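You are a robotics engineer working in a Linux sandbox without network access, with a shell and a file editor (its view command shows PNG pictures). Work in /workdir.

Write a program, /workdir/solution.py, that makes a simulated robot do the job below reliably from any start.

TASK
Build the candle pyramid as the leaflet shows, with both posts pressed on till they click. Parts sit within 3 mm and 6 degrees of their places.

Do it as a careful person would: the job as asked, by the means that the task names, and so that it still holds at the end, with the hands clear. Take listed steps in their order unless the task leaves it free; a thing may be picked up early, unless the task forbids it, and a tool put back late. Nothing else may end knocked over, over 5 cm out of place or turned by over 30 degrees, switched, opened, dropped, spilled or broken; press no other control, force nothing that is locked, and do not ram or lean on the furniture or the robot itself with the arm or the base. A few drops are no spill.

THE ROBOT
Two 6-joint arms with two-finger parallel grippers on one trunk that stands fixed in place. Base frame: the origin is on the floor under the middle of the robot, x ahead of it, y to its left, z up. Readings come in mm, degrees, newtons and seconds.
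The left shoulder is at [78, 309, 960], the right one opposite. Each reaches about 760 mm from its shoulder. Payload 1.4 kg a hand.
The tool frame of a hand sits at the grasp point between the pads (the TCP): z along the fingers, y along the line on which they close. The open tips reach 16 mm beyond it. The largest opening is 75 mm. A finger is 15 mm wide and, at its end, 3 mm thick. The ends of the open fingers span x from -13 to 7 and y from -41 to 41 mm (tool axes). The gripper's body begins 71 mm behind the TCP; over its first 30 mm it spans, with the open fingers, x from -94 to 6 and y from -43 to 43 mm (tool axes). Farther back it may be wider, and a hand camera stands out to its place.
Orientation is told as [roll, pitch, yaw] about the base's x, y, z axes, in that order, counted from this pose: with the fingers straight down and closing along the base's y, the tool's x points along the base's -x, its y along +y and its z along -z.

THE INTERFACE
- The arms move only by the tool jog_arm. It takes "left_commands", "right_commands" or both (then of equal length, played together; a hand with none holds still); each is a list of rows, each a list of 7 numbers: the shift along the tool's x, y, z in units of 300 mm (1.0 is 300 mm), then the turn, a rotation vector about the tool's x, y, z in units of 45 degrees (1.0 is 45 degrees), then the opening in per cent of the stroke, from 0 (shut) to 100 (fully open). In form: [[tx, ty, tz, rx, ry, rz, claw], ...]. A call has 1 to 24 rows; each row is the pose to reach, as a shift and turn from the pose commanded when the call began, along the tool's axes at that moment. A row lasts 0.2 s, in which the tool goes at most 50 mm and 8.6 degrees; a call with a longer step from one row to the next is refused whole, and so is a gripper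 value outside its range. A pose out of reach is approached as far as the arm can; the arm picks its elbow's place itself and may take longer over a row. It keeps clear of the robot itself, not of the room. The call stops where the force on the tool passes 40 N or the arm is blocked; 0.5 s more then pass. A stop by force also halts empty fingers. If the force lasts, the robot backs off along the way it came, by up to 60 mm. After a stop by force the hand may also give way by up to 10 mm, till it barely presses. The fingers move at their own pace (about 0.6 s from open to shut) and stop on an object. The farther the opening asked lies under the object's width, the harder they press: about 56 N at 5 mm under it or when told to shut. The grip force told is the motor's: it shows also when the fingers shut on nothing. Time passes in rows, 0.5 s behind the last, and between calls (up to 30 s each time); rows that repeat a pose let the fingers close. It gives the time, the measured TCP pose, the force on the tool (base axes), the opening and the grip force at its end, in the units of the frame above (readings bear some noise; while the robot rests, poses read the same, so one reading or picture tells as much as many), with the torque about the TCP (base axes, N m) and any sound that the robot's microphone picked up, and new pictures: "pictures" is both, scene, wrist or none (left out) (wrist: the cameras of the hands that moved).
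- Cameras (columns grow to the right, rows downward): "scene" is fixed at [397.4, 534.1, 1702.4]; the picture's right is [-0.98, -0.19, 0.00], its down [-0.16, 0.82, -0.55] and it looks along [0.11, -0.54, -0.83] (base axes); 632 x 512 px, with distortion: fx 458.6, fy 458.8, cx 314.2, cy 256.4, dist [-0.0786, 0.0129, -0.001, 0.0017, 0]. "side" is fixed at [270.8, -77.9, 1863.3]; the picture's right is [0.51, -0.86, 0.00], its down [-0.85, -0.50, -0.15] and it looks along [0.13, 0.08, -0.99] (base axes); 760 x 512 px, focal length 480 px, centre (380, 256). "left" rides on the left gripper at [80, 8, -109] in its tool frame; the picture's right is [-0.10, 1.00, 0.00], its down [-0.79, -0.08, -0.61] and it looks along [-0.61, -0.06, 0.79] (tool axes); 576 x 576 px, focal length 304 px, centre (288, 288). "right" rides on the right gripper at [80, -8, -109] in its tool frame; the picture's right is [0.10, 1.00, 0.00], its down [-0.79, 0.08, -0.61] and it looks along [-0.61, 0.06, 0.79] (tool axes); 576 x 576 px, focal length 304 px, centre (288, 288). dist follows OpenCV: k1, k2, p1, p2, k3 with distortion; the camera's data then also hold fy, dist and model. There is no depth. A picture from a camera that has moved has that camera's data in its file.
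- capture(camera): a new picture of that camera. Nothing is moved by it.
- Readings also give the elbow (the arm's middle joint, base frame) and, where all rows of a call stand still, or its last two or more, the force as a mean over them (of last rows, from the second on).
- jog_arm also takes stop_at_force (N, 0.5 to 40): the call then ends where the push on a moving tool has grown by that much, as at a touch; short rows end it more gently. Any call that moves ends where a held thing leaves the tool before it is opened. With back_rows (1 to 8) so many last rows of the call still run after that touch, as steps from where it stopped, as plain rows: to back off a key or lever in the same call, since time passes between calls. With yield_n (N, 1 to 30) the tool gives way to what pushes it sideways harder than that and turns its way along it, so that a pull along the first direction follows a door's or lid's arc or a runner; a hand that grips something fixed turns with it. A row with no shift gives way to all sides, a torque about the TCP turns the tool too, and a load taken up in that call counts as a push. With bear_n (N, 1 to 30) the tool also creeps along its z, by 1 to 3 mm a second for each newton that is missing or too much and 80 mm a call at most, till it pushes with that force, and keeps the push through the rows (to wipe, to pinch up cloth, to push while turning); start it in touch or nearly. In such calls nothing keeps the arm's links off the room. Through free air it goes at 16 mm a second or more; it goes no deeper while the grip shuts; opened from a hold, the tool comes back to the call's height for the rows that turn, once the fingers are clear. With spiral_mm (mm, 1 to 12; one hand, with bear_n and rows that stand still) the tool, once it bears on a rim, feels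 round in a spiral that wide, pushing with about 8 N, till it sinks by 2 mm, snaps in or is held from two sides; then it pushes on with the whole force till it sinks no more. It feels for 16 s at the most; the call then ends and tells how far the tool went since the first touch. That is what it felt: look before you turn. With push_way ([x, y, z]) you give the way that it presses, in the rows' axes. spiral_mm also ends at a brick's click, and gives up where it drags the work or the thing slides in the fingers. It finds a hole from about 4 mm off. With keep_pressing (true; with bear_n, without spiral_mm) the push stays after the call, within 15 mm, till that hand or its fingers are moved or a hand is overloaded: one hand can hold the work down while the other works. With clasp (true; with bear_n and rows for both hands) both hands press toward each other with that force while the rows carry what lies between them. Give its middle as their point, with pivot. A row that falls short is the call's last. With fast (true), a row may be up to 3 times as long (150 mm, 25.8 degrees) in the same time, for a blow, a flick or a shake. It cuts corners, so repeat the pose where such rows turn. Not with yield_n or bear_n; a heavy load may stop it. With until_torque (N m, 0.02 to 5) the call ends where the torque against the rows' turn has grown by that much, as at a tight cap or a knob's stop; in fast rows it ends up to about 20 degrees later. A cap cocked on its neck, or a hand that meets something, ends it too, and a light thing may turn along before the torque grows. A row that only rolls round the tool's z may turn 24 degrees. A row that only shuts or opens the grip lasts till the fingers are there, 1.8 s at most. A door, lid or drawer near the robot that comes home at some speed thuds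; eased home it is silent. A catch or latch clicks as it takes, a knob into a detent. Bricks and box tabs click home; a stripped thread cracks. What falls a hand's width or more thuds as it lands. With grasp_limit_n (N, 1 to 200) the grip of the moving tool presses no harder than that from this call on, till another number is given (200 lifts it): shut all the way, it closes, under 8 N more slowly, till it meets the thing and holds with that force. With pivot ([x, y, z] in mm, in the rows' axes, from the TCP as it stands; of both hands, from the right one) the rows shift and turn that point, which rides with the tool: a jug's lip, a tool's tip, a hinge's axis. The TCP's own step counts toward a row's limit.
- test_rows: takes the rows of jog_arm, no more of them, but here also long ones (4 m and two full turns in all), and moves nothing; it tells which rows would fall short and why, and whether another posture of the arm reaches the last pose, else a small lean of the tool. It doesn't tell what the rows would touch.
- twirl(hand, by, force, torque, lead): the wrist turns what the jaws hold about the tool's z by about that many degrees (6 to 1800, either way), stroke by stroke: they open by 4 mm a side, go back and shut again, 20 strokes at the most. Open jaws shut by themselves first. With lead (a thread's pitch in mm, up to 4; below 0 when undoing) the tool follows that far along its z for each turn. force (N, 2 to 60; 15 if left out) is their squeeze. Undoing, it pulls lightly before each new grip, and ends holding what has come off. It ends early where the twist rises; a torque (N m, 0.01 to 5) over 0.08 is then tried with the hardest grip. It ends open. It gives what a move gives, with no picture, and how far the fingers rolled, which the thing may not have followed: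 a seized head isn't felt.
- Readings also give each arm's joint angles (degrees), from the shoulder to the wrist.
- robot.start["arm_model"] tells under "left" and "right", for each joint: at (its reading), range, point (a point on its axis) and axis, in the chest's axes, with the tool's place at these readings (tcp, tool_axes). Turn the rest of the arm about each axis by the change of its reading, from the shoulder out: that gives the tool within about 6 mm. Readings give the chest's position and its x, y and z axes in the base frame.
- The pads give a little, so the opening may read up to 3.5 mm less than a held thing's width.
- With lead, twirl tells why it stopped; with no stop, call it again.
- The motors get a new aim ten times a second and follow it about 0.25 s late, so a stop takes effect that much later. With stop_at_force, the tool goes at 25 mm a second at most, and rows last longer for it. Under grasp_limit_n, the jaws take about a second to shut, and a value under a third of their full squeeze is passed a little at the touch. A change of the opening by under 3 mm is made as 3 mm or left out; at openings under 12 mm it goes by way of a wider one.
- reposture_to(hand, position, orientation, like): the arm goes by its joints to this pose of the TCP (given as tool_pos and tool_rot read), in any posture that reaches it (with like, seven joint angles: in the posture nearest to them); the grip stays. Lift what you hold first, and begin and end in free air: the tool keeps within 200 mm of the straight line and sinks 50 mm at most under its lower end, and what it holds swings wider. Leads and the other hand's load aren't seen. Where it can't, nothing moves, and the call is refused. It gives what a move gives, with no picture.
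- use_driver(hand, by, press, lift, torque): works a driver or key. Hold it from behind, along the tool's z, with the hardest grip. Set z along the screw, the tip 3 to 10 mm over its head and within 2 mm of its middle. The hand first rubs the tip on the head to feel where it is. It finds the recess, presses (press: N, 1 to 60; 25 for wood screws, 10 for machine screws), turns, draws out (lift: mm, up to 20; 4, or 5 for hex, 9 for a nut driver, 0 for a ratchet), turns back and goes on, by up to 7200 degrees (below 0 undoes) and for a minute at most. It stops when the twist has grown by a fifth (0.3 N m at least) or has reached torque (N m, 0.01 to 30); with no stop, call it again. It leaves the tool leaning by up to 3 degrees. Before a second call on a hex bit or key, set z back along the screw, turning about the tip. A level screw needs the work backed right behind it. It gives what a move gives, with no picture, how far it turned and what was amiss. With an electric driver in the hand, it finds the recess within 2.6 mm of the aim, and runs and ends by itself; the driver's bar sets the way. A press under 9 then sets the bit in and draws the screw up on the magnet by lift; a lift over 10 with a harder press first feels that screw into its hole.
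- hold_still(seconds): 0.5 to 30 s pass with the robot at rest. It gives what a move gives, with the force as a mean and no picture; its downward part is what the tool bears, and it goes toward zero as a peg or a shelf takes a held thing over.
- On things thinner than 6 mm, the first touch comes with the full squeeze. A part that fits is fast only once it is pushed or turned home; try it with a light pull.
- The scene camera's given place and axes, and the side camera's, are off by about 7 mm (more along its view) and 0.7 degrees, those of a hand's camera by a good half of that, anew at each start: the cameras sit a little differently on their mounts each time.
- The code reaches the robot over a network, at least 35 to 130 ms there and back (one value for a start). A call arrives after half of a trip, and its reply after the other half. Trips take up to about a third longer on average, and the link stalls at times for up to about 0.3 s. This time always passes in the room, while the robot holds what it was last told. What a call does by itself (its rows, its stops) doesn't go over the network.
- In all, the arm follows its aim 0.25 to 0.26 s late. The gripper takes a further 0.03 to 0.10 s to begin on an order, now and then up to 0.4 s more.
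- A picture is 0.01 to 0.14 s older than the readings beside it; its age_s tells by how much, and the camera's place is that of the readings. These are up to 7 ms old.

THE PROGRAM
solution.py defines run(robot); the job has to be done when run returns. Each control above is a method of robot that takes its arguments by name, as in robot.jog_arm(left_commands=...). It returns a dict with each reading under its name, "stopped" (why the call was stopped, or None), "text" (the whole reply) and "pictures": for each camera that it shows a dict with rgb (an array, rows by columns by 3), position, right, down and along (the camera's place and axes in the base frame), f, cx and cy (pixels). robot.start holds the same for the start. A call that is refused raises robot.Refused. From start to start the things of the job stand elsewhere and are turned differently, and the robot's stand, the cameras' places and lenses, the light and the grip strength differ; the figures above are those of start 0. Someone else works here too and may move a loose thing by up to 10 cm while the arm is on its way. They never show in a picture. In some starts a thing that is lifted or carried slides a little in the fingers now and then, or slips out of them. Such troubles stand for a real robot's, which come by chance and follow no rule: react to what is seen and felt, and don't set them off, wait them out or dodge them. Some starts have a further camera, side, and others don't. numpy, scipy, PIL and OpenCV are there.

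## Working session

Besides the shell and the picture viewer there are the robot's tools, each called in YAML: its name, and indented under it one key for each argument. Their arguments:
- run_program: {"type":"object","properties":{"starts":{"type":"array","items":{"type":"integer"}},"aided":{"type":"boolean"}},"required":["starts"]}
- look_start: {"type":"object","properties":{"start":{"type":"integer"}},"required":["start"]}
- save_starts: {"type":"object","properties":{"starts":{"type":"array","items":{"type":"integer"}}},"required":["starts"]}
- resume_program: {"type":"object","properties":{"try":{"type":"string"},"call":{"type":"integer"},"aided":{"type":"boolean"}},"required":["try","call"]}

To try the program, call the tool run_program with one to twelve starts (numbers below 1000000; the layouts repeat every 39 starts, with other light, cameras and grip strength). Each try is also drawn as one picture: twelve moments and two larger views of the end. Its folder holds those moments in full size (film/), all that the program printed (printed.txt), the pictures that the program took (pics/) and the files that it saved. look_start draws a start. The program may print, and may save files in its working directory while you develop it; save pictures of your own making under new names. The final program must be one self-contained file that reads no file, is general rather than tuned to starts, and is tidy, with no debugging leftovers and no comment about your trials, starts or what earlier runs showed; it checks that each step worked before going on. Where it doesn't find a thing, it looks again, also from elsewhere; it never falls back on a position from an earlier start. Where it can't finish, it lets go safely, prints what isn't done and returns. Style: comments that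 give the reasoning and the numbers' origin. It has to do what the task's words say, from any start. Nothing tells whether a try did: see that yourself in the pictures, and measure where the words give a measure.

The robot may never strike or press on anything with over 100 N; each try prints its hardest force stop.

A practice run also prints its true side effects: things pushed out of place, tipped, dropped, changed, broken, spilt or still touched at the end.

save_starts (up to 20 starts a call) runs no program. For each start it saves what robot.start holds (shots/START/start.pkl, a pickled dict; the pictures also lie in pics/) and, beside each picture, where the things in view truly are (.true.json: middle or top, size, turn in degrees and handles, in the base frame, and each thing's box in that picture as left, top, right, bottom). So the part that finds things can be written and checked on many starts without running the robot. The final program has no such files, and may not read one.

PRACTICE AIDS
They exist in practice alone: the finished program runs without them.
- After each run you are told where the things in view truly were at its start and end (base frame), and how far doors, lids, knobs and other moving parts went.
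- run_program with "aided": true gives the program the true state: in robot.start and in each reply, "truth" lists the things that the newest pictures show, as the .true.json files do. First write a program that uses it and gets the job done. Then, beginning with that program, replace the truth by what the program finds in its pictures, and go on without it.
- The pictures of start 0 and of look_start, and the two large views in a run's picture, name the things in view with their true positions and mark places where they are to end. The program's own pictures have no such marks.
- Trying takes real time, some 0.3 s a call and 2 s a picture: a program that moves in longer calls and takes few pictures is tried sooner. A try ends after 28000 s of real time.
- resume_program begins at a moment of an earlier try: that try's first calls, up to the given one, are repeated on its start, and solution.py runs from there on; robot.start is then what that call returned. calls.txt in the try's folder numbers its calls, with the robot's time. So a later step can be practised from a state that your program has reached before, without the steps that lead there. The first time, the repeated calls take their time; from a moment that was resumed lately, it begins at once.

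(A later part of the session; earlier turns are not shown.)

```bash
cd /workdir; ls; wc -l src/*.py
```

```text
dev
exp
pics
runs
shots
solution.py
src
start0
v
    92 src/10_poses.py
   272 src/20_arm.py
   233 src/30_shapes.py
   159 src/40_vision.py
   184 src/50_finding.py
   347 src/60_bench.py
   185 src/70_plan.py
   346 src/80_job.py
   246 src/90_run.py
  2064 total
```

```bash
cd /workdir; cat src/70_plan.py
```

```text
# --------------------------------------------------------------------------------------------
# Planning: which arm holds a thing how, and where it is put down on the way
# --------------------------------------------------------------------------------------------

# Per kind: the height of the grip on the axis, how far toward the fingertips that point lies, the
# thickness there, and a cost for the less secure grips.
GRIPS = {CUP: [(22, 10, 19.2, 0), (24.5, 10.5, 19.2, 0.3), (12, 8, 34, 1), (12, 11, 34, 1.5),
               (4, 11, 20.6, 2)],
         TURNTABLE: [(29, 7, 17.6, 0)],
         SINGER: [(20, 8, 18.2, 0), (25, 9, 17.8, 0.3), (23, 12, 18, 0.6), (10, 11, 18.6, 1.5)],
         CANDLE: [(50, 7, 14, 0), (52, 12, 14, 1)],
         POST: [(130, 4, 19.8, 0), (105, 4, 19.8, 0.4), (130, 11, 19.8, 1)],
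         BAR: [(8, 10, 24, 0), (10, 10, 24, 0.2), (12, 10, 24, 0.5)],
         SPINDLE: [(160, 10, 13.6, 0), (160, 12, 13.6, 0.6)],
         FAN: [(28, 9, 17.2, 0), (30.5, 10, 17.2, 0.3)]}
GAP = 6  # the least room between an open finger and the thing
HOVER = 20  # between the fingertips and a thing's top, or a thing and its seat, at the first look
EXTRA_MOVE = 5  # the cost of putting a thing down and taking it anew


class Holds:
    """The ways to hold a kind. A hold fixes the tool to the thing, but for a spin about the thing's
    axis, which is chosen anew at each place. pads is the point of the tool that meets the thing."""

    def __init__(self, kind):
        def hold(height, beyond, width, cost, pitch, yaw=0, roll=0, offset=0, aside=0):
            pads = shift(aside, 0, beyond)
            tool = (shift(0, offset, height) @ turn("z", yaw) @ turn("y", -pitch) @ turn("z", roll)
                    @ FINGERS_DOWN @ inv(pads))
            hand = np.concatenate(hand_spheres(width + 4))
            room = (Thing(kind, np.eye(4)).distance(carry(tool, hand[:, :3])) - hand[:, 3]).min()
            return [(tool, pads[:3, 3], width, cost)] * bool(room > 0.7 or aside)
        # A thing that may lie on its side is also held from the side and from below.
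        pitches = range(-148, 149, 4) if len(kind.rests) > 1 else range(-40, 61, 4)
        holds = [hold(*grip, pitch) for grip in GRIPS[kind] for pitch in pitches]
        if kind is BAR:
            # Across its width, at some offset along it. Far from the arms that is out of reach;
            # then the fingertips' lower corners pinch its bush. That can be done from any side,
            # but the bush is only 4.5 mm high and easily missed.
            holds = [hold(*grip, cost + (offset / 60) ** 2, pitch, 90, offset=offset)
                     for *grip, cost in GRIPS[kind] for pitch in pitches
                     for offset in range(-60, 61, 20)]
            holds += [hold(15.4, 14.5, 14.6, 3.5, pitch, yaw, aside=4)
                      for yaw in range(0, 180, 12) for pitch in range(24, 53, 4)]
        if kind in (CUP, SINGER):  # by their ends, to get them out of a corner
            for pitch in range(54, 115, 12) if kind is CUP else [90]:
                width = np.ptp(carry(turn("y", pitch), kind.skin)[:, 0])
                holds += [hold(kind.height / 2, 10, width, 3, pitch, 0, roll) for roll in (-90, 90)]
        self.tools, self.pads, self.widths, self.costs = map(np.array, zip(*chain(*holds)))
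        self.spins = turn("z", np.arange(0, 360, 180 if kind is BAR else 12))

    def nearest(self, grip, width):
        """The hold that is most like the way in which a thing has come to sit in the hand."""
        unlike = norm((inv(self.tools) - grip)[:, :3, 2:] * (60, 1), axis=(1, 2))
        return (unlike + abs(self.widths - width)).argmin()


HOLDS = {kind: Holds(kind) for kind in GRIPS}


def levelled(pose):
    """A round thing's pose, spun about its axis so that its y axis is level."""
    return shift(*pose[:3, 3]) @ turn("z", bearing(pose[:, 2])) @ turn("y", lean(pose))


def rise_over(thing, pose, tools):
    """How far above its grip the hand waits, so that the fingertips are over the thing's top."""
    top = carry(pose, thing.kind.skin)[:, 2].max()
    return np.maximum(top - tools[..., 2, 3], 5) + 12 + HOVER


def raised(tools, rise):
    """Tool poses lifted by rise. Near the slab they also back away, along the fingers' gap."""
    way = np.cross(tools[..., :3, 1], (0, 0, 1))
    away = way[..., 0] * np.clip(SLAB_FRONT + 60 - tools[..., 0, 3], 0, 45)
    return shift(away * way[..., 0], away * way[..., 1], rise) @ tools


def shortfall(room, wanted):
    """A cost that is 0 where there is all the room that is wanted, and 1 where there is none."""
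    return np.maximum(1 - room / wanted, 0) ** 2


def pose_costs(bench, arm, thing, tools, rises, widths):
    """How awkward it is to come down to tool poses: 0 is ideal, and 5 is worth a detour."""
    q, allowed = arm.angles(tools)
    high, reached = arm.angles(raised(tools, rises))
    # Near its joints' limits, and with the elbow nearly straight, an arm is hard to steer.
    slack = np.min([q - LOWEST, HIGHEST - q, high - LOWEST, HIGHEST - high], 0)
    costs = 2 * shortfall(slack, (8, 8, 25, 8, 20, 12)).sum(1)
    # RUN_IN suits a wrist near its middle, with the fingers pointing down and a little ahead.
    costs += ((q[:, 4] - 90) / 70) ** 2
    costs += (q[:, 5] / 130) ** 2
    costs += ((lean(tools @ FINGERS_DOWN) - 10) / 40) ** 2
    for failed in bench.failed:  # after a failure, rather try from another side
        costs += 2.5 * np.exp(-(norm((tools - failed) * (2, 2, 2, 1 / 30), axis=(1, 2)) ** 2))
    costs[~(allowed & reached)] = np.inf
    for postures in (q, high, (q + high) / 2):
        for width in np.unique(widths):
            pick = np.isfinite(costs) & (widths == width)
            if pick.any():
                things, ground = bench.clearance(arm, postures[pick], width, thing)
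                costs[pick] += 3 * shortfall(things, 14) + shortfall(ground, 4)
                # In a tight spot the fingers can open 3 mm less, and a tip may brush the ground.
                blocked = (things < -1.5) | (ground < -3)
                costs[pick] += np.where(blocked, np.inf, 15 * (things < 2.5))
    return costs


def efforts(bench, arm, thing, pose, depth=None, only=slice(None)):
    """Per hold, the cost of having it on a thing at a pose, and the tool pose that goes with it.
    depth is how far the thing is to be lowered into a seat; None means that it is to be taken."""
    holds = HOLDS[thing.kind]
    tools = (pose if thing.kind.period else levelled(pose)) @ holds.spins @ holds.tools[only, None]
    costs = np.full(tools.shape[:2], np.inf)
    # The fingers have to point 10 degrees or more below level, and the camera has to see the thing.
    tried = (tools[..., 2, 2] < -0.17) & ~behind_slab(
        pose[:3, 3], (shift(z=17) @ tools @ arm.mount)[..., :3, 3], 12)
    if tried.any():
        widths = np.broadcast_to(holds.widths[only, None], costs.shape)[tried] + 2 * GAP
        rises = np.maximum(rise_over(thing, pose, tools[tried]), (depth or 0) + HOVER)
        costs[tried] = pose_costs(bench, arm, thing, tools[tried], rises, widths)
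    if thing.kind is POST and depth:  # a long lever folds the soft wrist before the post clicks
        costs += (norm((tools - arm.links(arm.angles(tools)[0])[1])[..., :2, 3], axis=2) / 150) ** 4
    best = np.arange(len(costs)), costs.argmin(1)
    return costs[best], tools[best]


def stops(bench, thing, tilt, count):
    """Poses in which a thing could be put down in one of its rests, at so many places: on bare,
    flat ground, well spread, and best where there is much room and both arms reach."""
    needed = (thing.extent() if tilt else thing.kind.radius) + 12
    yaws = range(0, 360, 45) if tilt else range(0, 180, 30) if thing.kind is BAR else [0]
    places = GROUND[::4, ::4][bench.room[::4, ::4] > needed]
    places[:, 2] = bench.floor[cell(places)]
    room = np.min([other.distance(places + (0, 0, height)) for other in bench.besides(thing)
                   for height in (5, 20)] + [places[:, 0] - SLAB_FRONT - 40], 0) - thing.kind.radius
    merits = np.minimum(room, 60) - norm(abs(places[:, :2]) - (350, 200), axis=1) / 8
    for _ in range(count):
        if (room > 15).any():
            place = places[np.where(room > 15, merits, -np.inf).argmax()]
            room[norm(places - place, axis=1) < 60] = 0
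            for yaw in yaws:
                pose = turn("z", yaw) @ turn("y", tilt)
                middle = carry(pose, (0, 0, thing.kind.height / 2))
                yield shift(*place + (-middle[0], -middle[1], thing.kind.rise(tilt))) @ pose


def plan(bench, things, goal, depth):
    """The first move of the cheapest way to get one of some like things to a goal pose, as (thing,
    arm, hold, stop). stop is None if the move ends at the goal; stops are tried if that is poor."""
    def both(thing, pose, depth):
        return np.array([efforts(bench, arm, thing, pose, depth)[0] for arm in bench.arms]
                        ) + HOLDS[thing.kind].costs / 2
    kind, end = things[0].kind, both(things[0], goal, depth)
    # A thing that is still in a hand goes on from there.
    starts = [(arm.load, np.where(np.outer([each is arm for each in bench.arms],
                                           np.arange(end.shape[1]) == arm.hold), 0, np.inf))
              for arm in bench.arms if arm.load]
    thing, start = min(starts or [(thing, both(thing, thing.pose, None)) for thing in things],
                       key=lambda pair: (pair[1] + np.minimum(end, 7)).min()
                       - 20 * (lean(pair[0].pose) > 15))  # lying things first: they need more room
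    # The spindle can't stand without its holder. The longer the search, the less is asked.
    further = chain(stops(bench, thing, 0, 30 * (kind is not SPINDLE)),
                    *[stops(bench, thing, tilt, 10) for tilt in kind.rests[1:]])
    poses, tables, totals = [None], [end], (start + end)[None]
    while np.isfinite(start.min() + end.min()) and totals.min() > 8 + len(poses) / 5:
        batch = list(islice(further, 8))
        if not batch:
            break
        poses += batch
        tables += [both(thing, pose, 0) for pose in batch]
        # The cost of going on to the goal from each stop, by up to three more moves.
        onward = np.r_[0, np.full(len(poses) - 1, np.inf)]
        for _ in range(3):
            arriving = (tables + onward[:, None, None]).min(0)
            onward[1:] = EXTRA_MOVE + (tables + arriving).min((1, 2))[1:]
        totals = start + tables + onward[:, None, None]
    trace("plan", thing.kind.name, thing.middle(), lean(thing.pose), totals.min())
    if not np.isfinite(totals.min()):
        raise Hitch(f"no arm can bring a {kind.name} to its place")
    stop, side, hold = np.unravel_index(totals.argmin(), totals.shape)
    return thing, bench.arms[side], hold, poses[stop]
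```

```bash
cd /workdir; cat src/80_job.py
```

```text
# --------------------------------------------------------------------------------------------
# Handling the parts
# --------------------------------------------------------------------------------------------

# The leaflet's steps: each part, what it sits on, where on that, and how deep it goes in.
STEPS = [(CUP, BASE, [(*ring, 22) for ring in RINGS], 8),
         (TURNTABLE, BASE, [(0, 0, 28)], 14),
         (SINGER, TURNTABLE, [(*peg, 6.6) for peg in SINGER_PEGS], 9),
         (CANDLE, CUP, [(0, 0, 13)], 14),
         (POST, BASE, [(*peg, 22) for peg in POST_PEGS], 14),
         (BAR, BASE, [(0, 0, 172.3)], 19.7),
         (SPINDLE, BASE, [(0, 0, 47.5)], 143),
         (FAN, SPINDLE, [(0, 0, 165.5)], 15)]
HUB_DEPTH = 20  # the last part of the spindle's way, inside the turntable's hub
FLEX = 0.5  # mm per newton by which a pushing hand reads lower than it is
# The grip, in newtons. Wax is soft, and a post is pressed on by the pads' friction alone.
SQUEEZE, USUAL_SQUEEZE = {CANDLE: 18, POST: 200}, 35
PRESSES = (8, 14, 20, 25, 30, 33, 33)  # newtons; the task tells of 5 to about 25 for a push fit


def agreement(things):
    """The last fit's score for several things together."""
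    return sum(thing.score * thing.seen for thing in things) / (sum(t.seen for t in things) + 10)


def in_hand(arm, thing):
    """The mover for a held thing: it may slide along the pads and swing between them."""
    return [thing], arm.tool @ shift(z=8), (2.5, 0.5, 2.5, 1, 5, 1)


class Handler(Bench):
    """Takes things, keeps track of them and lets them go."""

    def locate(self, arm, thing, first):
        """Fits a loose thing to a new close picture. One picture tells the distance poorly, so a
        first look takes it from the ground, be that the table or a tray."""
        pictures, others, merits = [self.look(arm)], self.besides(thing), {}
        sight = pictures[0].pose[:3, 3] - thing.middle()
        skin = carry(thing.pose, [(0, 0, 0), *thing.kind.skin])
        foot = np.r_[skin[skin[:, 2] < skin[:, 2].min() + 1.6, :2].mean(0), skin[:, 2].min()]
        for level in (TABLE, TRAY) if first and foot[2] < TRAY + 7 else [foot[2]]:
            way = sight * (level - foot[2]) / max(sight[2], 60)
            trial = Thing(thing.kind, shift(*way) @ thing.pose)
            if first:
                snap(pictures, trial, others, 6)
            tilt = 0.5 if lean(trial.pose) < 4 else 4
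            fit(pictures, [trial], [resting(trial, 5 if first else 2, 0.7, tilt)], others)
            # The level that the map shows around the foot is the likelier one.
            mapped = np.mean(self.floor[cell(foot + circle(11, 12))] == level)
            merits[trial] = trial.score - abs(way[2]) / 35 + 0.2 * mapped
        best = max(merits, key=merits.get)
        trace("  locate", best.middle() - thing.middle(), best.score, best.middle()[2])
        # The fingers hide much in a last look.
        if max(trial.score for trial in merits) < thing.kind.passing - (0.13 if first else 0.24):
            raise Hitch(f"the {thing.kind.name} is not where it was")
        thing.pose = best.pose

    def open_around(self, arm, thing, tool, width):
        """Opens the fingers wider than the least gap as long as the neighbours stay as far off."""
        q = arm.angles(tool)[0][None]
        spares = [spare for spare in (GAP, 9, 13)
                  if self.clearance(arm, q, width + 2 * spare, thing)[0][0] > spare - 4]
        arm.set_width(width + 2 * max([GAP - 3, *spares]))

    def lift(self, arm, least):
        """Rises straight up, and farther than least while the hand or its load is hemmed in."""
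        tools = raised(arm.tool, least + np.arange(0, 151, 30))
        q, allowed = arm.angles(tools)
        arm.slide(tools[np.where(allowed, np.minimum(self.free(arm, q), 5), -np.inf).argmax()])

    def grasp(self, arm, thing, hold):
        """Comes down on a thing with two looks on the way, and shuts the fingers on it."""
        holds = HOLDS[thing.kind]
        width, point = holds.widths[hold], holds.pads[hold]
        self.aimed = tool = efforts(self, arm, thing, thing.pose, only=[hold])[1][0]
        relative, rise = inv(thing.pose) @ tool, rise_over(thing, thing.pose, tool)
        self.open_around(arm, thing, tool, width)
        self.travel(arm, arm.angles(raised(tool, rise))[0])
        self.locate(arm, thing, first=True)
        arm.wind_up(thing.pose @ relative, 2, PLUMB)
        arm.descend(thing.pose @ relative, point, 2)
        self.locate(arm, thing, first=False)
        for _ in range(3):
            arm.descend(thing.pose @ relative, point)
            trace("  at", gap(arm.tool, thing.pose @ relative, carry(arm.tool, point)))
            if norm(carry(arm.tool, point) - carry(thing.pose @ relative, point)) < 3:
                break
        opening = arm.width
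        arm.squeeze(SQUEEZE.get(thing.kind, USUAL_SQUEEZE))
        trace("  width", arm.width, width)
        if not 0.8 * width - 3.5 < arm.width < width + 2:  # the pads give by up to 3.5 mm
            arm.set_width(opening)
            raise Hitch(f"the fingers missed the {thing.kind.name}")
        # The pads centre the thing and square it up.
        grip = inv(arm.tool) @ thing.pose
        middle = carry(grip @ relative, point)
        across = (0, 1, 0) - grip[1, 2] * grip[:3, 2]
        if thing.kind is BAR and not point[0]:
            across = grip[:3, 0] * np.sign(grip[1, 0])
        elif abs(grip[1, 2]) > 0.5:  # held by its ends
            across = (0, 1, 0)
        squaring = np.r_[0, -middle[1], 0, np.degrees(np.cross(across, (0, 1, 0)))]
        arm.load, arm.hold, arm.grip = thing, hold, nudged(grip, squaring, middle)

    def release(self, arm):
        """Lets go and rises clear."""
        thing = arm.load
        with suppress(Hitch):
            arm.relax()
        thing.pose, arm.load = arm.tool @ arm.grip, None
        self.open_around(arm, thing, arm.tool, HOLDS[thing.kind].widths[arm.hold])
        self.lift(arm, rise_over(thing, thing.pose, arm.tool))

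    def follow_load(self, arm, pictures):
        """Fits a held thing anew. Unless it is plainly where it was, all swings between the pads
        are tried, with slides of up to 12 mm along them. A small change is the likelier one, the
        more so with one picture, which tells the distance poorly."""
        thing, pads, others = arm.load, arm.tool @ shift(z=8), self.besides(arm.load)
        start = inv(pads) @ thing.pose

        def oddness(trial):
            change = norm(gap(start, inv(pads) @ trial.pose, np.zeros(3)))
            return change / (600 if len(pictures) > 1 else 150)

        def merit(trial):
            fit(pictures, [trial], [in_hand(arm, trial)], others, (4, 3, 2, 1.5, 1, 1))
            return trial.score - oddness(trial)
        best = Thing(thing.kind, thing.pose)
        merits = {best: merit(best)}
        # The thin spindle fits fairly well even one width off.
        if merits[best] < 0.56 or thing.kind is SPINDLE:
            trials = [Thing(thing.kind, pads @ turn("y", swing) @ start)
                      for swing in np.linspace(-60, 60, 1 + 2 * int(thing.extent() / 2))]
            plane = pads @ turn("x", 90)
            trials.sort(key=lambda trial: -snap(pictures, trial, others, 16, plane=plane)
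                        + oddness(trial))
            merits.update({trial: merit(trial) for trial in trials[:3]})
        best = max(merits, key=merits.get)
        thing.pose, thing.score, arm.grip = best.pose, best.score, inv(arm.tool) @ best.pose
        trace("  load", thing.score, gap(start, inv(pads) @ thing.pose, np.zeros(3)), len(merits))

    def riders(self, host):
        """A thing and all that is built on it."""
        return [host] + [rider for thing in self.things if thing.host is host
                         for rider in self.riders(thing)]

    def move(self, host, pose):
        """Notes a new pose for a thing and its riders."""
        change = pose @ inv(host.pose)
        for thing in self.riders(host):
            thing.pose = change @ thing.pose

    def find_turn(self, pictures, host, most):
        """Tries all turns of a thing up to most degrees either way, favouring the last known."""
        start = host.pose

        def merit(yaw):
            self.move(host, start @ turn("z", yaw))
            return sum(snap(pictures, thing, self.things, 0) for thing in self.riders(host))
        yaws = np.arange(-most, most, 4 if host.kind is TURNTABLE else 1.5)
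        merits = [merit(yaw) + 0.015 * (yaw == 0) for yaw in yaws]
        trace("  turn", yaws[np.argmax(merits)], max(merits) - np.median(merits))
        merit(yaws[np.argmax(merits)])

    def track(self, pictures, host, arm=None):
        """Fits the pyramid, the part that is built on and what an arm holds to pictures from both
        hands. All ends up relative to the first camera, so the arms' own errors drop out."""
        def movers():
            return [(self.built(), self.base.pose, (3, 3, 2, 0.4, 0.4, 1.5))] + [
                ([each], each.pose, (2, 2, 2, 0.3, 0.3, 0.3)) for each in pictures[1:]]
        frame = [each for each in self.built() if each.kind in (BASE, POST, BAR) or each is host]
        starts = [(each, each.pose) for each in self.built() + pictures]
        shaded = host.kind is SPINDLE or not self.loose(FAN)  # the fan may hide all the rest
        for reach in (5, 12):
            fit(pictures, frame, movers(), self.things, (*range(reach, 3, -2), 3, 2))
            if agreement(frame) > 0.33 or shaded and sum(thing.seen for thing in frame) < 100:
                break
            for each, pose in starts:
                each.pose = pose
        else:
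            raise Hitch("the pyramid is not where it was")
        if host.kind is TURNTABLE:  # it spins at a touch
            self.find_turn(pictures, host, 60)
        held = [arm.load] if arm else []
        if arm:
            self.follow_load(arm, pictures)
        plays = [(self.riders(host), host.pose, (0.6, 0.6, 0.5, 0.7, 0.7, 4))]
        fit(pictures, frame + held, movers() + plays * (host is not self.base)
            + [in_hand(arm, thing) for thing in held], self.things, (3, 2, 1.5, 1, 1))
        trace("  track", agreement(frame), *[x for t in held for x in (t.score, gap(arm.tool @ arm.grip, t.pose, t.pose[:3, 3]))])
        if arm:
            arm.grip = inv(arm.tool) @ arm.load.pose

    def over(self, arm, pose, depth):
        """Carries the load to above a pose. Returns its spin about the pose's axis."""
        thing = arm.load
        (cost,), (self.aimed,) = efforts(self, arm, thing, pose, depth, [arm.hold])
        if not np.isfinite(cost):
            raise Hitch(f"the {thing.kind.name}'s place is blocked")
        spin = turn("z", bearing((inv(pose) @ self.aimed @ arm.grip)[:, 1]) - 90)
        if thing.kind is BAR:
            spin = turn("z", 180 * (spin[0, 0] < 0))
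        height = depth + 4 + 8 * (thing.kind is SPINDLE)  # 3 mm over where Insertion lines it up
        self.travel(arm, arm.before(shift(z=height) @ self.aimed, 3.2))
        return spin

    def put_down(self, arm, pose):
        """Sets the load on the ground and finds how it has come to rest."""
        thing = arm.load
        pose = pose @ self.over(arm, pose, 0)
        self.follow_load(arm, [self.look(arm)])
        point = carry(arm.grip, (0, 0, 0 if lean(pose) < 5 else thing.kind.height / 2))
        goal = shift(z=-2) @ pose @ inv(arm.grip)  # a little low, so that it surely touches down
        arm.wind_up(goal, 2, PLUMB)
        for stages in (2, 1):
            arm.descend(goal, point, stages)
        self.release(arm)
        self.locate(arm, thing, first=True)

    def place(self, host, place):
        """A seat's pose. It is upright and turned like the base, whatever its host's turn."""
        return shift(*carry(host.pose, place) - self.base.pose[:3, 3]) @ self.base.pose


class Insertion:
    """Puts an arm's load into its seat while the other hand's camera watches from the side.
    Heights are those of the load over its seat."""

    def __init__(self, bench, arm, host, place):
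        self.bench, self.arm, self.watcher = bench, arm, arm.partner
        self.thing, self.host, self.place = arm.load, host, place
        self.steering = TURNING if self.thing.kind is BAR else STEERING
        self.spin, self.side_view = np.eye(4), None

    def goal(self, height):
        """The tool's pose with the load right over its seat."""
        seat = self.bench.place(self.host, self.place)
        return seat @ shift(z=height) @ self.spin @ inv(self.arm.grip)

    def foot(self):
        """The load's lower end, in the tool frame."""
        return self.arm.grip[:3, 3]

    def miss(self, height):
        """How far the foot is off from that goal."""
        goal = self.goal(height)
        return gap(goal, self.arm.tool, carry(goal, self.foot()))

    def pictures(self):
        """One from each hand. The watcher stands still, so what was learnt of its pose holds on."""
        own, side_view = self.bench.look(self.arm), self.bench.look(self.watcher)
        if self.side_view:
            side_view.pose = self.side_view.pose @ inv(self.side_view.reckoned()) @ side_view.pose
        self.side_view = side_view
        return [own, side_view]

    def look(self):
        self.bench.track(self.pictures(), self.host, self.arm)
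        trace("  look", self.miss(0))
        if self.thing.score < 0.25:
            raise Hitch(f"the {self.thing.kind.name} is not to be seen in the hand")
        # The room around the hand has been checked for the planned hold only.
        if self.thing.kind is not BAR and lean(inv(self.bench.aimed) @ self.goal(0)) > 14:
            raise Hitch(f"the {self.thing.kind.name} has swung in the fingers")

    def approach(self, depth):
        """Brings the load over its seat, and the watcher to where it sees the seat's mouth."""
        bench, arm, seat = self.bench, self.arm, self.bench.place(self.host, self.place)
        self.spin = bench.over(arm, seat, depth)
        mouth = carry(seat, np.r_[circle(13, 8, depth + 2), circle(16, 8, depth + 20)])
        if self.thing.kind is FAN:  # only a level look gets under its vanes
            self.thing.pose = seat @ shift(z=depth)
            mouth = carry(seat, np.r_[circle(9, 8, -12), circle(9, 8, 0)])
        bench.best_view(self.watcher, mouth, (220, 260, 310, 370), (arm.tool @ arm.mount)[:3, 3],
                        arm.angles(self.goal(0))[0])
        self.look()

    def enter(self, depth):
        """One try at the seat's mouth. Returns whether the foot has gone in."""
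        # The spindle's foot swings far at a small turn of the wrist, so it is lined up higher.
        arm, long = self.arm, self.thing.kind is SPINDLE
        above, inside = (depth + 9, depth - 11) if long else (depth + 1, 0)
        arm.wind_up(self.goal(above), 3.2, self.steering)
        for stages in (3, 2):
            arm.descend(self.goal(above), self.foot(), stages, self.steering)
            self.look()
        for _ in range(3 if long else 1):
            arm.descend(self.goal(above), self.foot(), 1, self.steering)
            trace("  mouth", self.miss(depth))
            if norm(self.miss(0)[:2]) < 2.5:
                break
        if self.miss(depth)[2] > 4:
            arm.descend(self.goal(depth), self.foot(), 1, self.steering)
            trace("  mouth", self.miss(depth))
        # The wrist rests while the foot enters, so that a chamfer can steer it.
        arm.descend(self.goal(depth - 6), self.foot(), 1, SHOULDER)
        trace("  sunk", self.miss(depth))
        # A snug part needs a light push, but not one that has missed the mouth.
        for newtons in (0, 2, 4, 6):
            if self.miss(inside)[2] + FLEX * newtons < 1.5 or norm(self.miss(0)[:2]) > 5:
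                break
            arm.descend(self.goal(inside - 2), self.foot(), 1, self.steering, newtons)
            trace("  again", self.miss(depth))
        arm.relax()
        trace("  relaxed", self.miss(depth))
        if not self.entered(depth):  # the part may have turned in the fingers on its way in
            self.look()
        return self.entered(depth)

    def entered(self, depth):
        """Beside its bush, the spindle's foot would get 4.5 mm below the mouth as well."""
        least = 8 if self.thing.kind is SPINDLE else 4
        return self.miss(depth)[2] < -least and norm(self.miss(0)[:2]) < 5

    def thread(self):
        """Lowers the spindle through the bush. Returns whether its foot has gone into the hub."""
        for height in (HUB_DEPTH + 25, HUB_DEPTH + 12, 0):
            self.arm.slide(self.goal(height))
            self.look()
        return self.miss(0)[2] < HUB_DEPTH - 8

    def press(self):
        """Pushes a post down, harder each time. Returns whether it has clicked."""
        for newtons in PRESSES:
            if "snap" not in self.arm.sounds:
                self.arm.press(self.foot(), newtons)
                trace("  press", newtons, self.miss(0), self.arm.sounds, self.arm.strain(self.foot(), newtons))
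        return "snap" in self.arm.sounds

    def run(self, depth):
        """Ends with the load in its seat and still held, or with a Hitch."""
        kind, self.arm.sounds = self.thing.kind, ""
        self.approach(depth)
        for _ in range(6):
            if self.enter(depth):
                break
            self.bench.lift(self.arm, 15)
            self.look()
        else:
            raise Hitch(f"the {kind.name} does not go in")
        if kind is SPINDLE and not any(self.thread() for _ in range(4)):
            raise Hitch("the spindle does not find the turntable's hub")
        if kind is POST and not self.press():
            raise Hitch("the post does not click")
```

```bash
cd /workdir; cat src/90_run.py; cat dev/rp.py
```

```text
# --------------------------------------------------------------------------------------------
# The job
# --------------------------------------------------------------------------------------------

PATIENCE = 14  # moves and setbacks in a row without a further part built in
# A search that is left without any candidate ends in one of numpy's errors.
SETBACKS = Hitch, ValueError, IndexError


class Builder(Handler):
    """Goes through the leaflet's steps, checks them and recovers from setbacks."""

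    def vacancies(self):
        """The seats still to fill, in the leaflet's order, and within a step the far ones first."""
        for kind, host_kind, places, depth in STEPS:
            filled = [(thing.host, thing.seat) for thing in self.things if thing.kind is kind]
            seats = [(host, place) for host in self.built() if host.kind is host_kind
                     for place in places if (host, place) not in filled]
            for seat in sorted(seats, key=lambda seat: -self.place(*seat)[0, 3]):
                yield kind, *seat, depth

    def sits(self, pictures, thing):
        """Whether pictures show a part in its seat; None if they show too little of it."""
        seat = self.place(thing.host, thing.seat)
        trials = [Thing(thing.kind, pose) for pose in (
            thing.pose, seat @ turn("z", bearing((inv(seat) @ thing.pose)[:, 0])))]
        for trial in trials:
            fit(pictures, [trial], [([trial], trial.pose, (3, 3, 3, 5, 5, 5))], self.besides(thing))
        best = max(trials, key=lambda trial: trial.score)
        offset = inv(seat) @ best.pose
        trace("  sits", thing.kind.name, offset[:3, 3], lean(offset), best.score, best.seen)
        if best.seen < 60 and thing.kind is not POST:
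            return None
        # The seats leave about a mm of play, so a part as low as this can only be in its seat.
        # A post has clicked, and pulling at it would lift the whole pyramid.
        if thing.kind is POST or (best.score > 0.25 and lean(offset) < 7
                                  and norm(offset[:3, 3] / (4.5, 4.5, 3)) < 1):
            thing.pose = seat @ turn("z", bearing(offset[:, 0]) if thing.kind is TURNTABLE else 0)
            return True
        thing.pose = best.pose
        return False

    def verify(self, pictures, thing):
        """Makes sure that a part sits, with close looks if the pictures at hand leave a doubt."""
        if not self.sits(pictures, thing):
            for arm in self.arms:
                self.park(arm)
            pictures = self.inspect(thing.middle())
            self.track(pictures, thing.host)
            if self.sits(pictures, thing) is False:
                for rider in self.riders(thing):
                    rider.host = rider.seat = None
                raise Hitch(f"the {thing.kind.name} is not in its seat")

    def both_sides(self, points):
        """A picture from each hand of some points (base's frame), from well apart."""
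        pictures = []
        for arm in self.arms:
            self.park(arm.partner)
            self.best_view(arm, carry(self.base.pose, points), (280, 330, 380),
                           pictures[0].pose[:3, 3] if pictures else None)
            pictures.append(self.look(arm))
        return pictures

    def review(self):
        """Checks the whole pyramid."""
        pictures = self.both_sides(circle(60, 12, 70))
        self.track(pictures, max(self.built(), key=lambda thing: thing.kind is TURNTABLE))
        for thing in self.built()[1:]:
            if self.sits(pictures, thing) is False:
                self.verify([], thing)

    def gauge(self, fan):
        """How far, and which way, the fan's hub stands off the axis of the base and its posts."""
        posts = [(*peg, z) for peg in POST_PEGS for z in (60, 110, 160)]
        pictures = self.both_sides(np.r_[circle(10, 8, 241), posts])
        self.move(fan.host, self.place(self.base, fan.host.seat))
        fan.pose = self.place(fan.host, fan.seat)
        self.track(pictures, self.base)
        cameras = [([each], each.pose, (2, 2, 2, 0.4, 0.4, 0.4)) for each in pictures]
        plays = [(self.riders(thing), thing.pose, np.ones(6)) for thing in (fan, fan.host)]
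        fit(pictures, [thing for thing in self.things if thing.kind in (BASE, POST, SPINDLE, FAN)],
            cameras + plays, self.things, (4, 3, 2, 1.5, 1, 1))
        trace("  gauge", carry(inv(self.base.pose), fan.middle()), fan.score, fan.seen, fan.host.seen)
        return self.base.pose[:3, :2] @ carry(inv(self.base.pose), fan.middle())[:2]

    def nudge(self, fan, way):
        """Takes the fan by its hub where it sits, and moves it sideways."""
        _, arm, hold, _ = plan(self, [fan], fan.pose, 0)
        self.park(arm.partner)
        self.grasp(arm, fan, hold)
        spindle, fan.host = fan.host, None  # after a hitch it would have to be put on anew
        goal, hub = shift(*way) @ fan.pose @ inv(arm.grip), carry(arm.grip, (0, 0, 20))
        for stages in (2, 1, 1):
            arm.descend(goal, hub, stages)
        self.release(arm)
        fan.host = spindle

    def centre(self, fan):
        """Being top-heavy, the fan leans as far as the play of spindle and bar lets it, which is
        1.5 to 3 mm, by how they come to rest. The task allows 3 mm, and gauge() may be 0.8 mm off.
        Till it is surely within that, it is tipped over to the other side to settle anew."""
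        offset = self.gauge(fan)
        for _ in range(8):
            if norm(offset) > 3 - 0.8:
                self.nudge(fan, -1.7 * offset)
                offset = self.gauge(fan)
        print(f"The fan's hub stands {norm(offset):.1f} mm off the pyramid's axis.")

    def advance(self, kind, host, place, depth):
        """Makes the next move toward filling a seat."""
        self.handled = None
        if not self.loose(kind):
            raise Hitch(f"a {kind.name} is missing")
        self.handled, arm, hold, stop = plan(self, self.loose(kind), self.place(host, place), depth)
        trace(" ", arm.side, "tilt", lean(HOLDS[kind].tools[hold] @ FINGERS_DOWN), "stop" * (stop is not None))
        thing = self.handled
        self.park(arm.partner)
        if not arm.load:
            self.grasp(arm, thing, hold)
            self.lift(arm, rise_over(thing, thing.pose, arm.tool))
        if stop is not None:
            self.put_down(arm, stop)
            return
        insertion = Insertion(self, arm, host, place)
        insertion.run(depth)
        thing.host, thing.seat, self.handled = host, place, None
        self.release(arm)
        pictures = insertion.pictures()
        self.track(pictures, host)
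        self.verify(pictures, thing)

    def withdraw(self):
        """Takes both hands up and away from whatever they may be touching."""
        for arm in self.arms:
            with suppress(Hitch):
                arm.relax()
            with suppress(Hitch):
                if arm.load and arm.load.kind is not BAR:
                    arm.hold = HOLDS[arm.load.kind].nearest(arm.grip, arm.width)
                elif not arm.load and not arm.claw:
                    arm.set_width(STROKE / 2)
                if self.free(arm, arm.q[None])[0] < MARGIN:
                    self.lift(arm, 35)

    def find_base(self, pictures):
        """Finds the pyramid within 12 cm of its last place: first its round rim, then its turn."""
        pictures, start = nearest(pictures, self.base.middle(), []), self.base.pose
        shifts = product(range(-120, 121, 24), repeat=2) if pictures else []
        trials = [Thing(BASE, shift(x, y) @ start) for x, y in shifts]
        for trial in sorted(trials, key=lambda trial: -snap(pictures, trial, [], 12))[:4]:
            self.move(self.base, trial.pose)
            self.find_turn(pictures, self.base, 45)
            with suppress(Hitch):
                return self.track(pictures, self.base)
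        self.move(self.base, start)
        raise Hitch("the pyramid's base is not to be seen")

    def take_stock(self, mercy):
        """Looks over the table again, and searches for all that is no longer where it was. mercy
        lowers the score that a match needs."""
        self.unknown = TRAY + SPINDLE.height - 5
        pictures = self.tour()
        self.find_base(pictures)
        with suppress(Hitch):
            self.review()
        for thing in [thing for kind in PARTS for thing in self.loose(kind)]:
            if all(thing is not arm.load for arm in self.arms):
                trial, others = copy(thing), self.besides(thing)
                refine(nearest(pictures, thing.middle(), others), trial, others)
                trace("  stock", thing.kind.name, trial.middle() - thing.middle(), trial.score, trial.seen)
                if thing is self.handled or trial.score < 0.28 and trial.seen > 40:
                    self.things.remove(thing)
                    self.vacated.insert(0, np.r_[thing.middle()[:2], TRAY + 10])
        self.find_parts(pictures, 1, mercy)
        # What is still missing may be where it was after all, or lie among the parts built in.
        for place in [*self.vacated[:4], *carry(self.base.pose, circle(80, 4, 30))]:
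            if any(map(self.missing, PARTS)):
                pictures += self.inspect(place)
                self.find_parts(pictures, 1, mercy)

    def prepare(self):
        for _ in range(3):
            try:
                return self.survey()
            except SETBACKS as hitch:
                print(f"Surveying again, as {hitch}.")
                trace("HITCH", hitch)
                self.withdraw()
        raise Hitch("the arms could not be calibrated")

    def build(self):
        """Fills the seats one by one. A part that has come out again leaves its seat vacant."""
        best, idle = 0, 0
        while idle < PATIENCE:
            try:
                seat = next(self.vacancies(), None)
                checkpoint(self, seat)
                if not seat:
                    self.centre(next(thing for thing in self.things if thing.kind is FAN))
                    return self.review()
                self.advance(*seat)
            except SETBACKS as hitch:
                print(f"Looking again, as {hitch}.")
                trace("HITCH", hitch)
                self.failed.append(self.aimed)
                self.withdraw()
                with suppress(*SETBACKS):
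                    self.take_stock(0.02 * min(idle, 5))
                self.unknown = 0
            best, idle = max(best, len(self.built())), (idle + 1) * (len(self.built()) <= best)
        raise Hitch("one step failed again and again")

    def set_aside(self, arm):
        """Puts a load down wherever that is easiest."""
        def cost(pose):
            return efforts(self, arm, arm.load, pose, 0, [arm.hold])[0][0]
        for tilt in arm.load.kind.rests:
            with suppress(*SETBACKS):
                if arm.load:
                    self.put_down(arm, min(stops(self, arm.load, tilt, 12), key=cost))

    def leave(self):
        """Puts down what a hand still holds, and takes both arms away."""
        self.withdraw()
        for arm in sorted(self.arms, key=lambda arm: bool(arm.load)):
            if arm.load:
                self.set_aside(arm)
            with suppress(*SETBACKS):
                self.park(arm)


def run(robot):
    builder = Builder(robot)
    try:
        builder.prepare()
        builder.build()
        print("The candle pyramid is built.")
    except Hitch as hitch:
        done = [thing.kind for thing in builder.things if thing.host]
        print(f"Giving up, as {hitch}. Not built in:", ", ".join(
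            f"{PARTS[kind] - done.count(kind)} x {kind.name}"
            for kind, *_ in STEPS if done.count(kind) < PARTS[kind]) or "nothing")
    builder.leave()
"""rp(run, call, upto, cur=False): replays build() from the checkpoint at or before `call`; cur=True uses the current source."""
import os;os.environ['OPENBLAS_NUM_THREADS']='1'
from replay import *
import io,contextlib,zlib
_L={}
def log(run):
    if run not in _L: _L.clear();_L[run]=pickle.load(open(folder(run)+'/log.pkl','rb'))
    return _L[run]
def module(path):
    M=types.ModuleType('m');sys.modules['m']=M;exec(compile(open(path).read(),path,'exec'),M.__dict__);M.FITS=[];return M
def offset(d):
    S=pickle.load(open(d+'/states.pkl','rb'));n=min(S,default=None);return 0 if n is None else pickle.loads(zlib.decompress(S[n]))['call']-n
_M={}
def rp(run,call,upto,cur=False,prep=None,callers=('track','locate','sits','follow_load'),go=True):
    d=folder(run);L=log(run);path='/workdir/dev/sol.py' if cur else d+'/solution.py'
    key=open(path).read()
    if key not in _M: _M[key]=module(path);_M[key].fit0=_M[key].fit
    M=_M[key];M.FITS=[];M.TRACE.clear();M.L=L;M.R=R=Fake(L,upto,d,offset(d));M._R[:]=[R];M.LIMIT=(1e9,99)
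    def fit(pictures,things,movers,others,*a,**k):
        r=M.fit0(pictures,things,movers,others,*a,**k);c=sys._getframe(1).f_code.co_name
        if callers is None or c in callers: M.FITS.append((R.i,c,[copy.copy(p) for p in pictures],[copy.copy(t) for t in things],[copy.copy(t) for t in others if t not in things]))
        return r
    M.fit=fit
    if prep: prep(M)
    if call==0: M.B=M.Builder(R)
    else:
        S=pickle.load(open(d+'/states.pkl','rb'));n=max(k for k in S if k<=call);R.i=n;R.log=[0]*(n+1);M.B=M.load_state(R,S[n])
    if go:
        try:
            with contextlib.redirect_stdout(io.StringIO()):
                if call==0: getattr(M.B,'prepare',M.B.survey)()
                M.B.build()
        except End as e: M.end=str(e)
    return M
def tiles(M,fits,size=240,pad=25,whole=False,tag=''):
    ims=[]
    for i,c,P,T,O in fits:
        for p in P:
            im=draw(M,p,T,O,None if whole else T[-1],size,pad);cv2.putText(im,f'{tag} {i} {c[:4]} {T[-1].score:.2f} n{T[-1].seen}',(3,14),0,.45,(255,255,255),1,cv2.LINE_AA);ims.append(im)
    return ims
```

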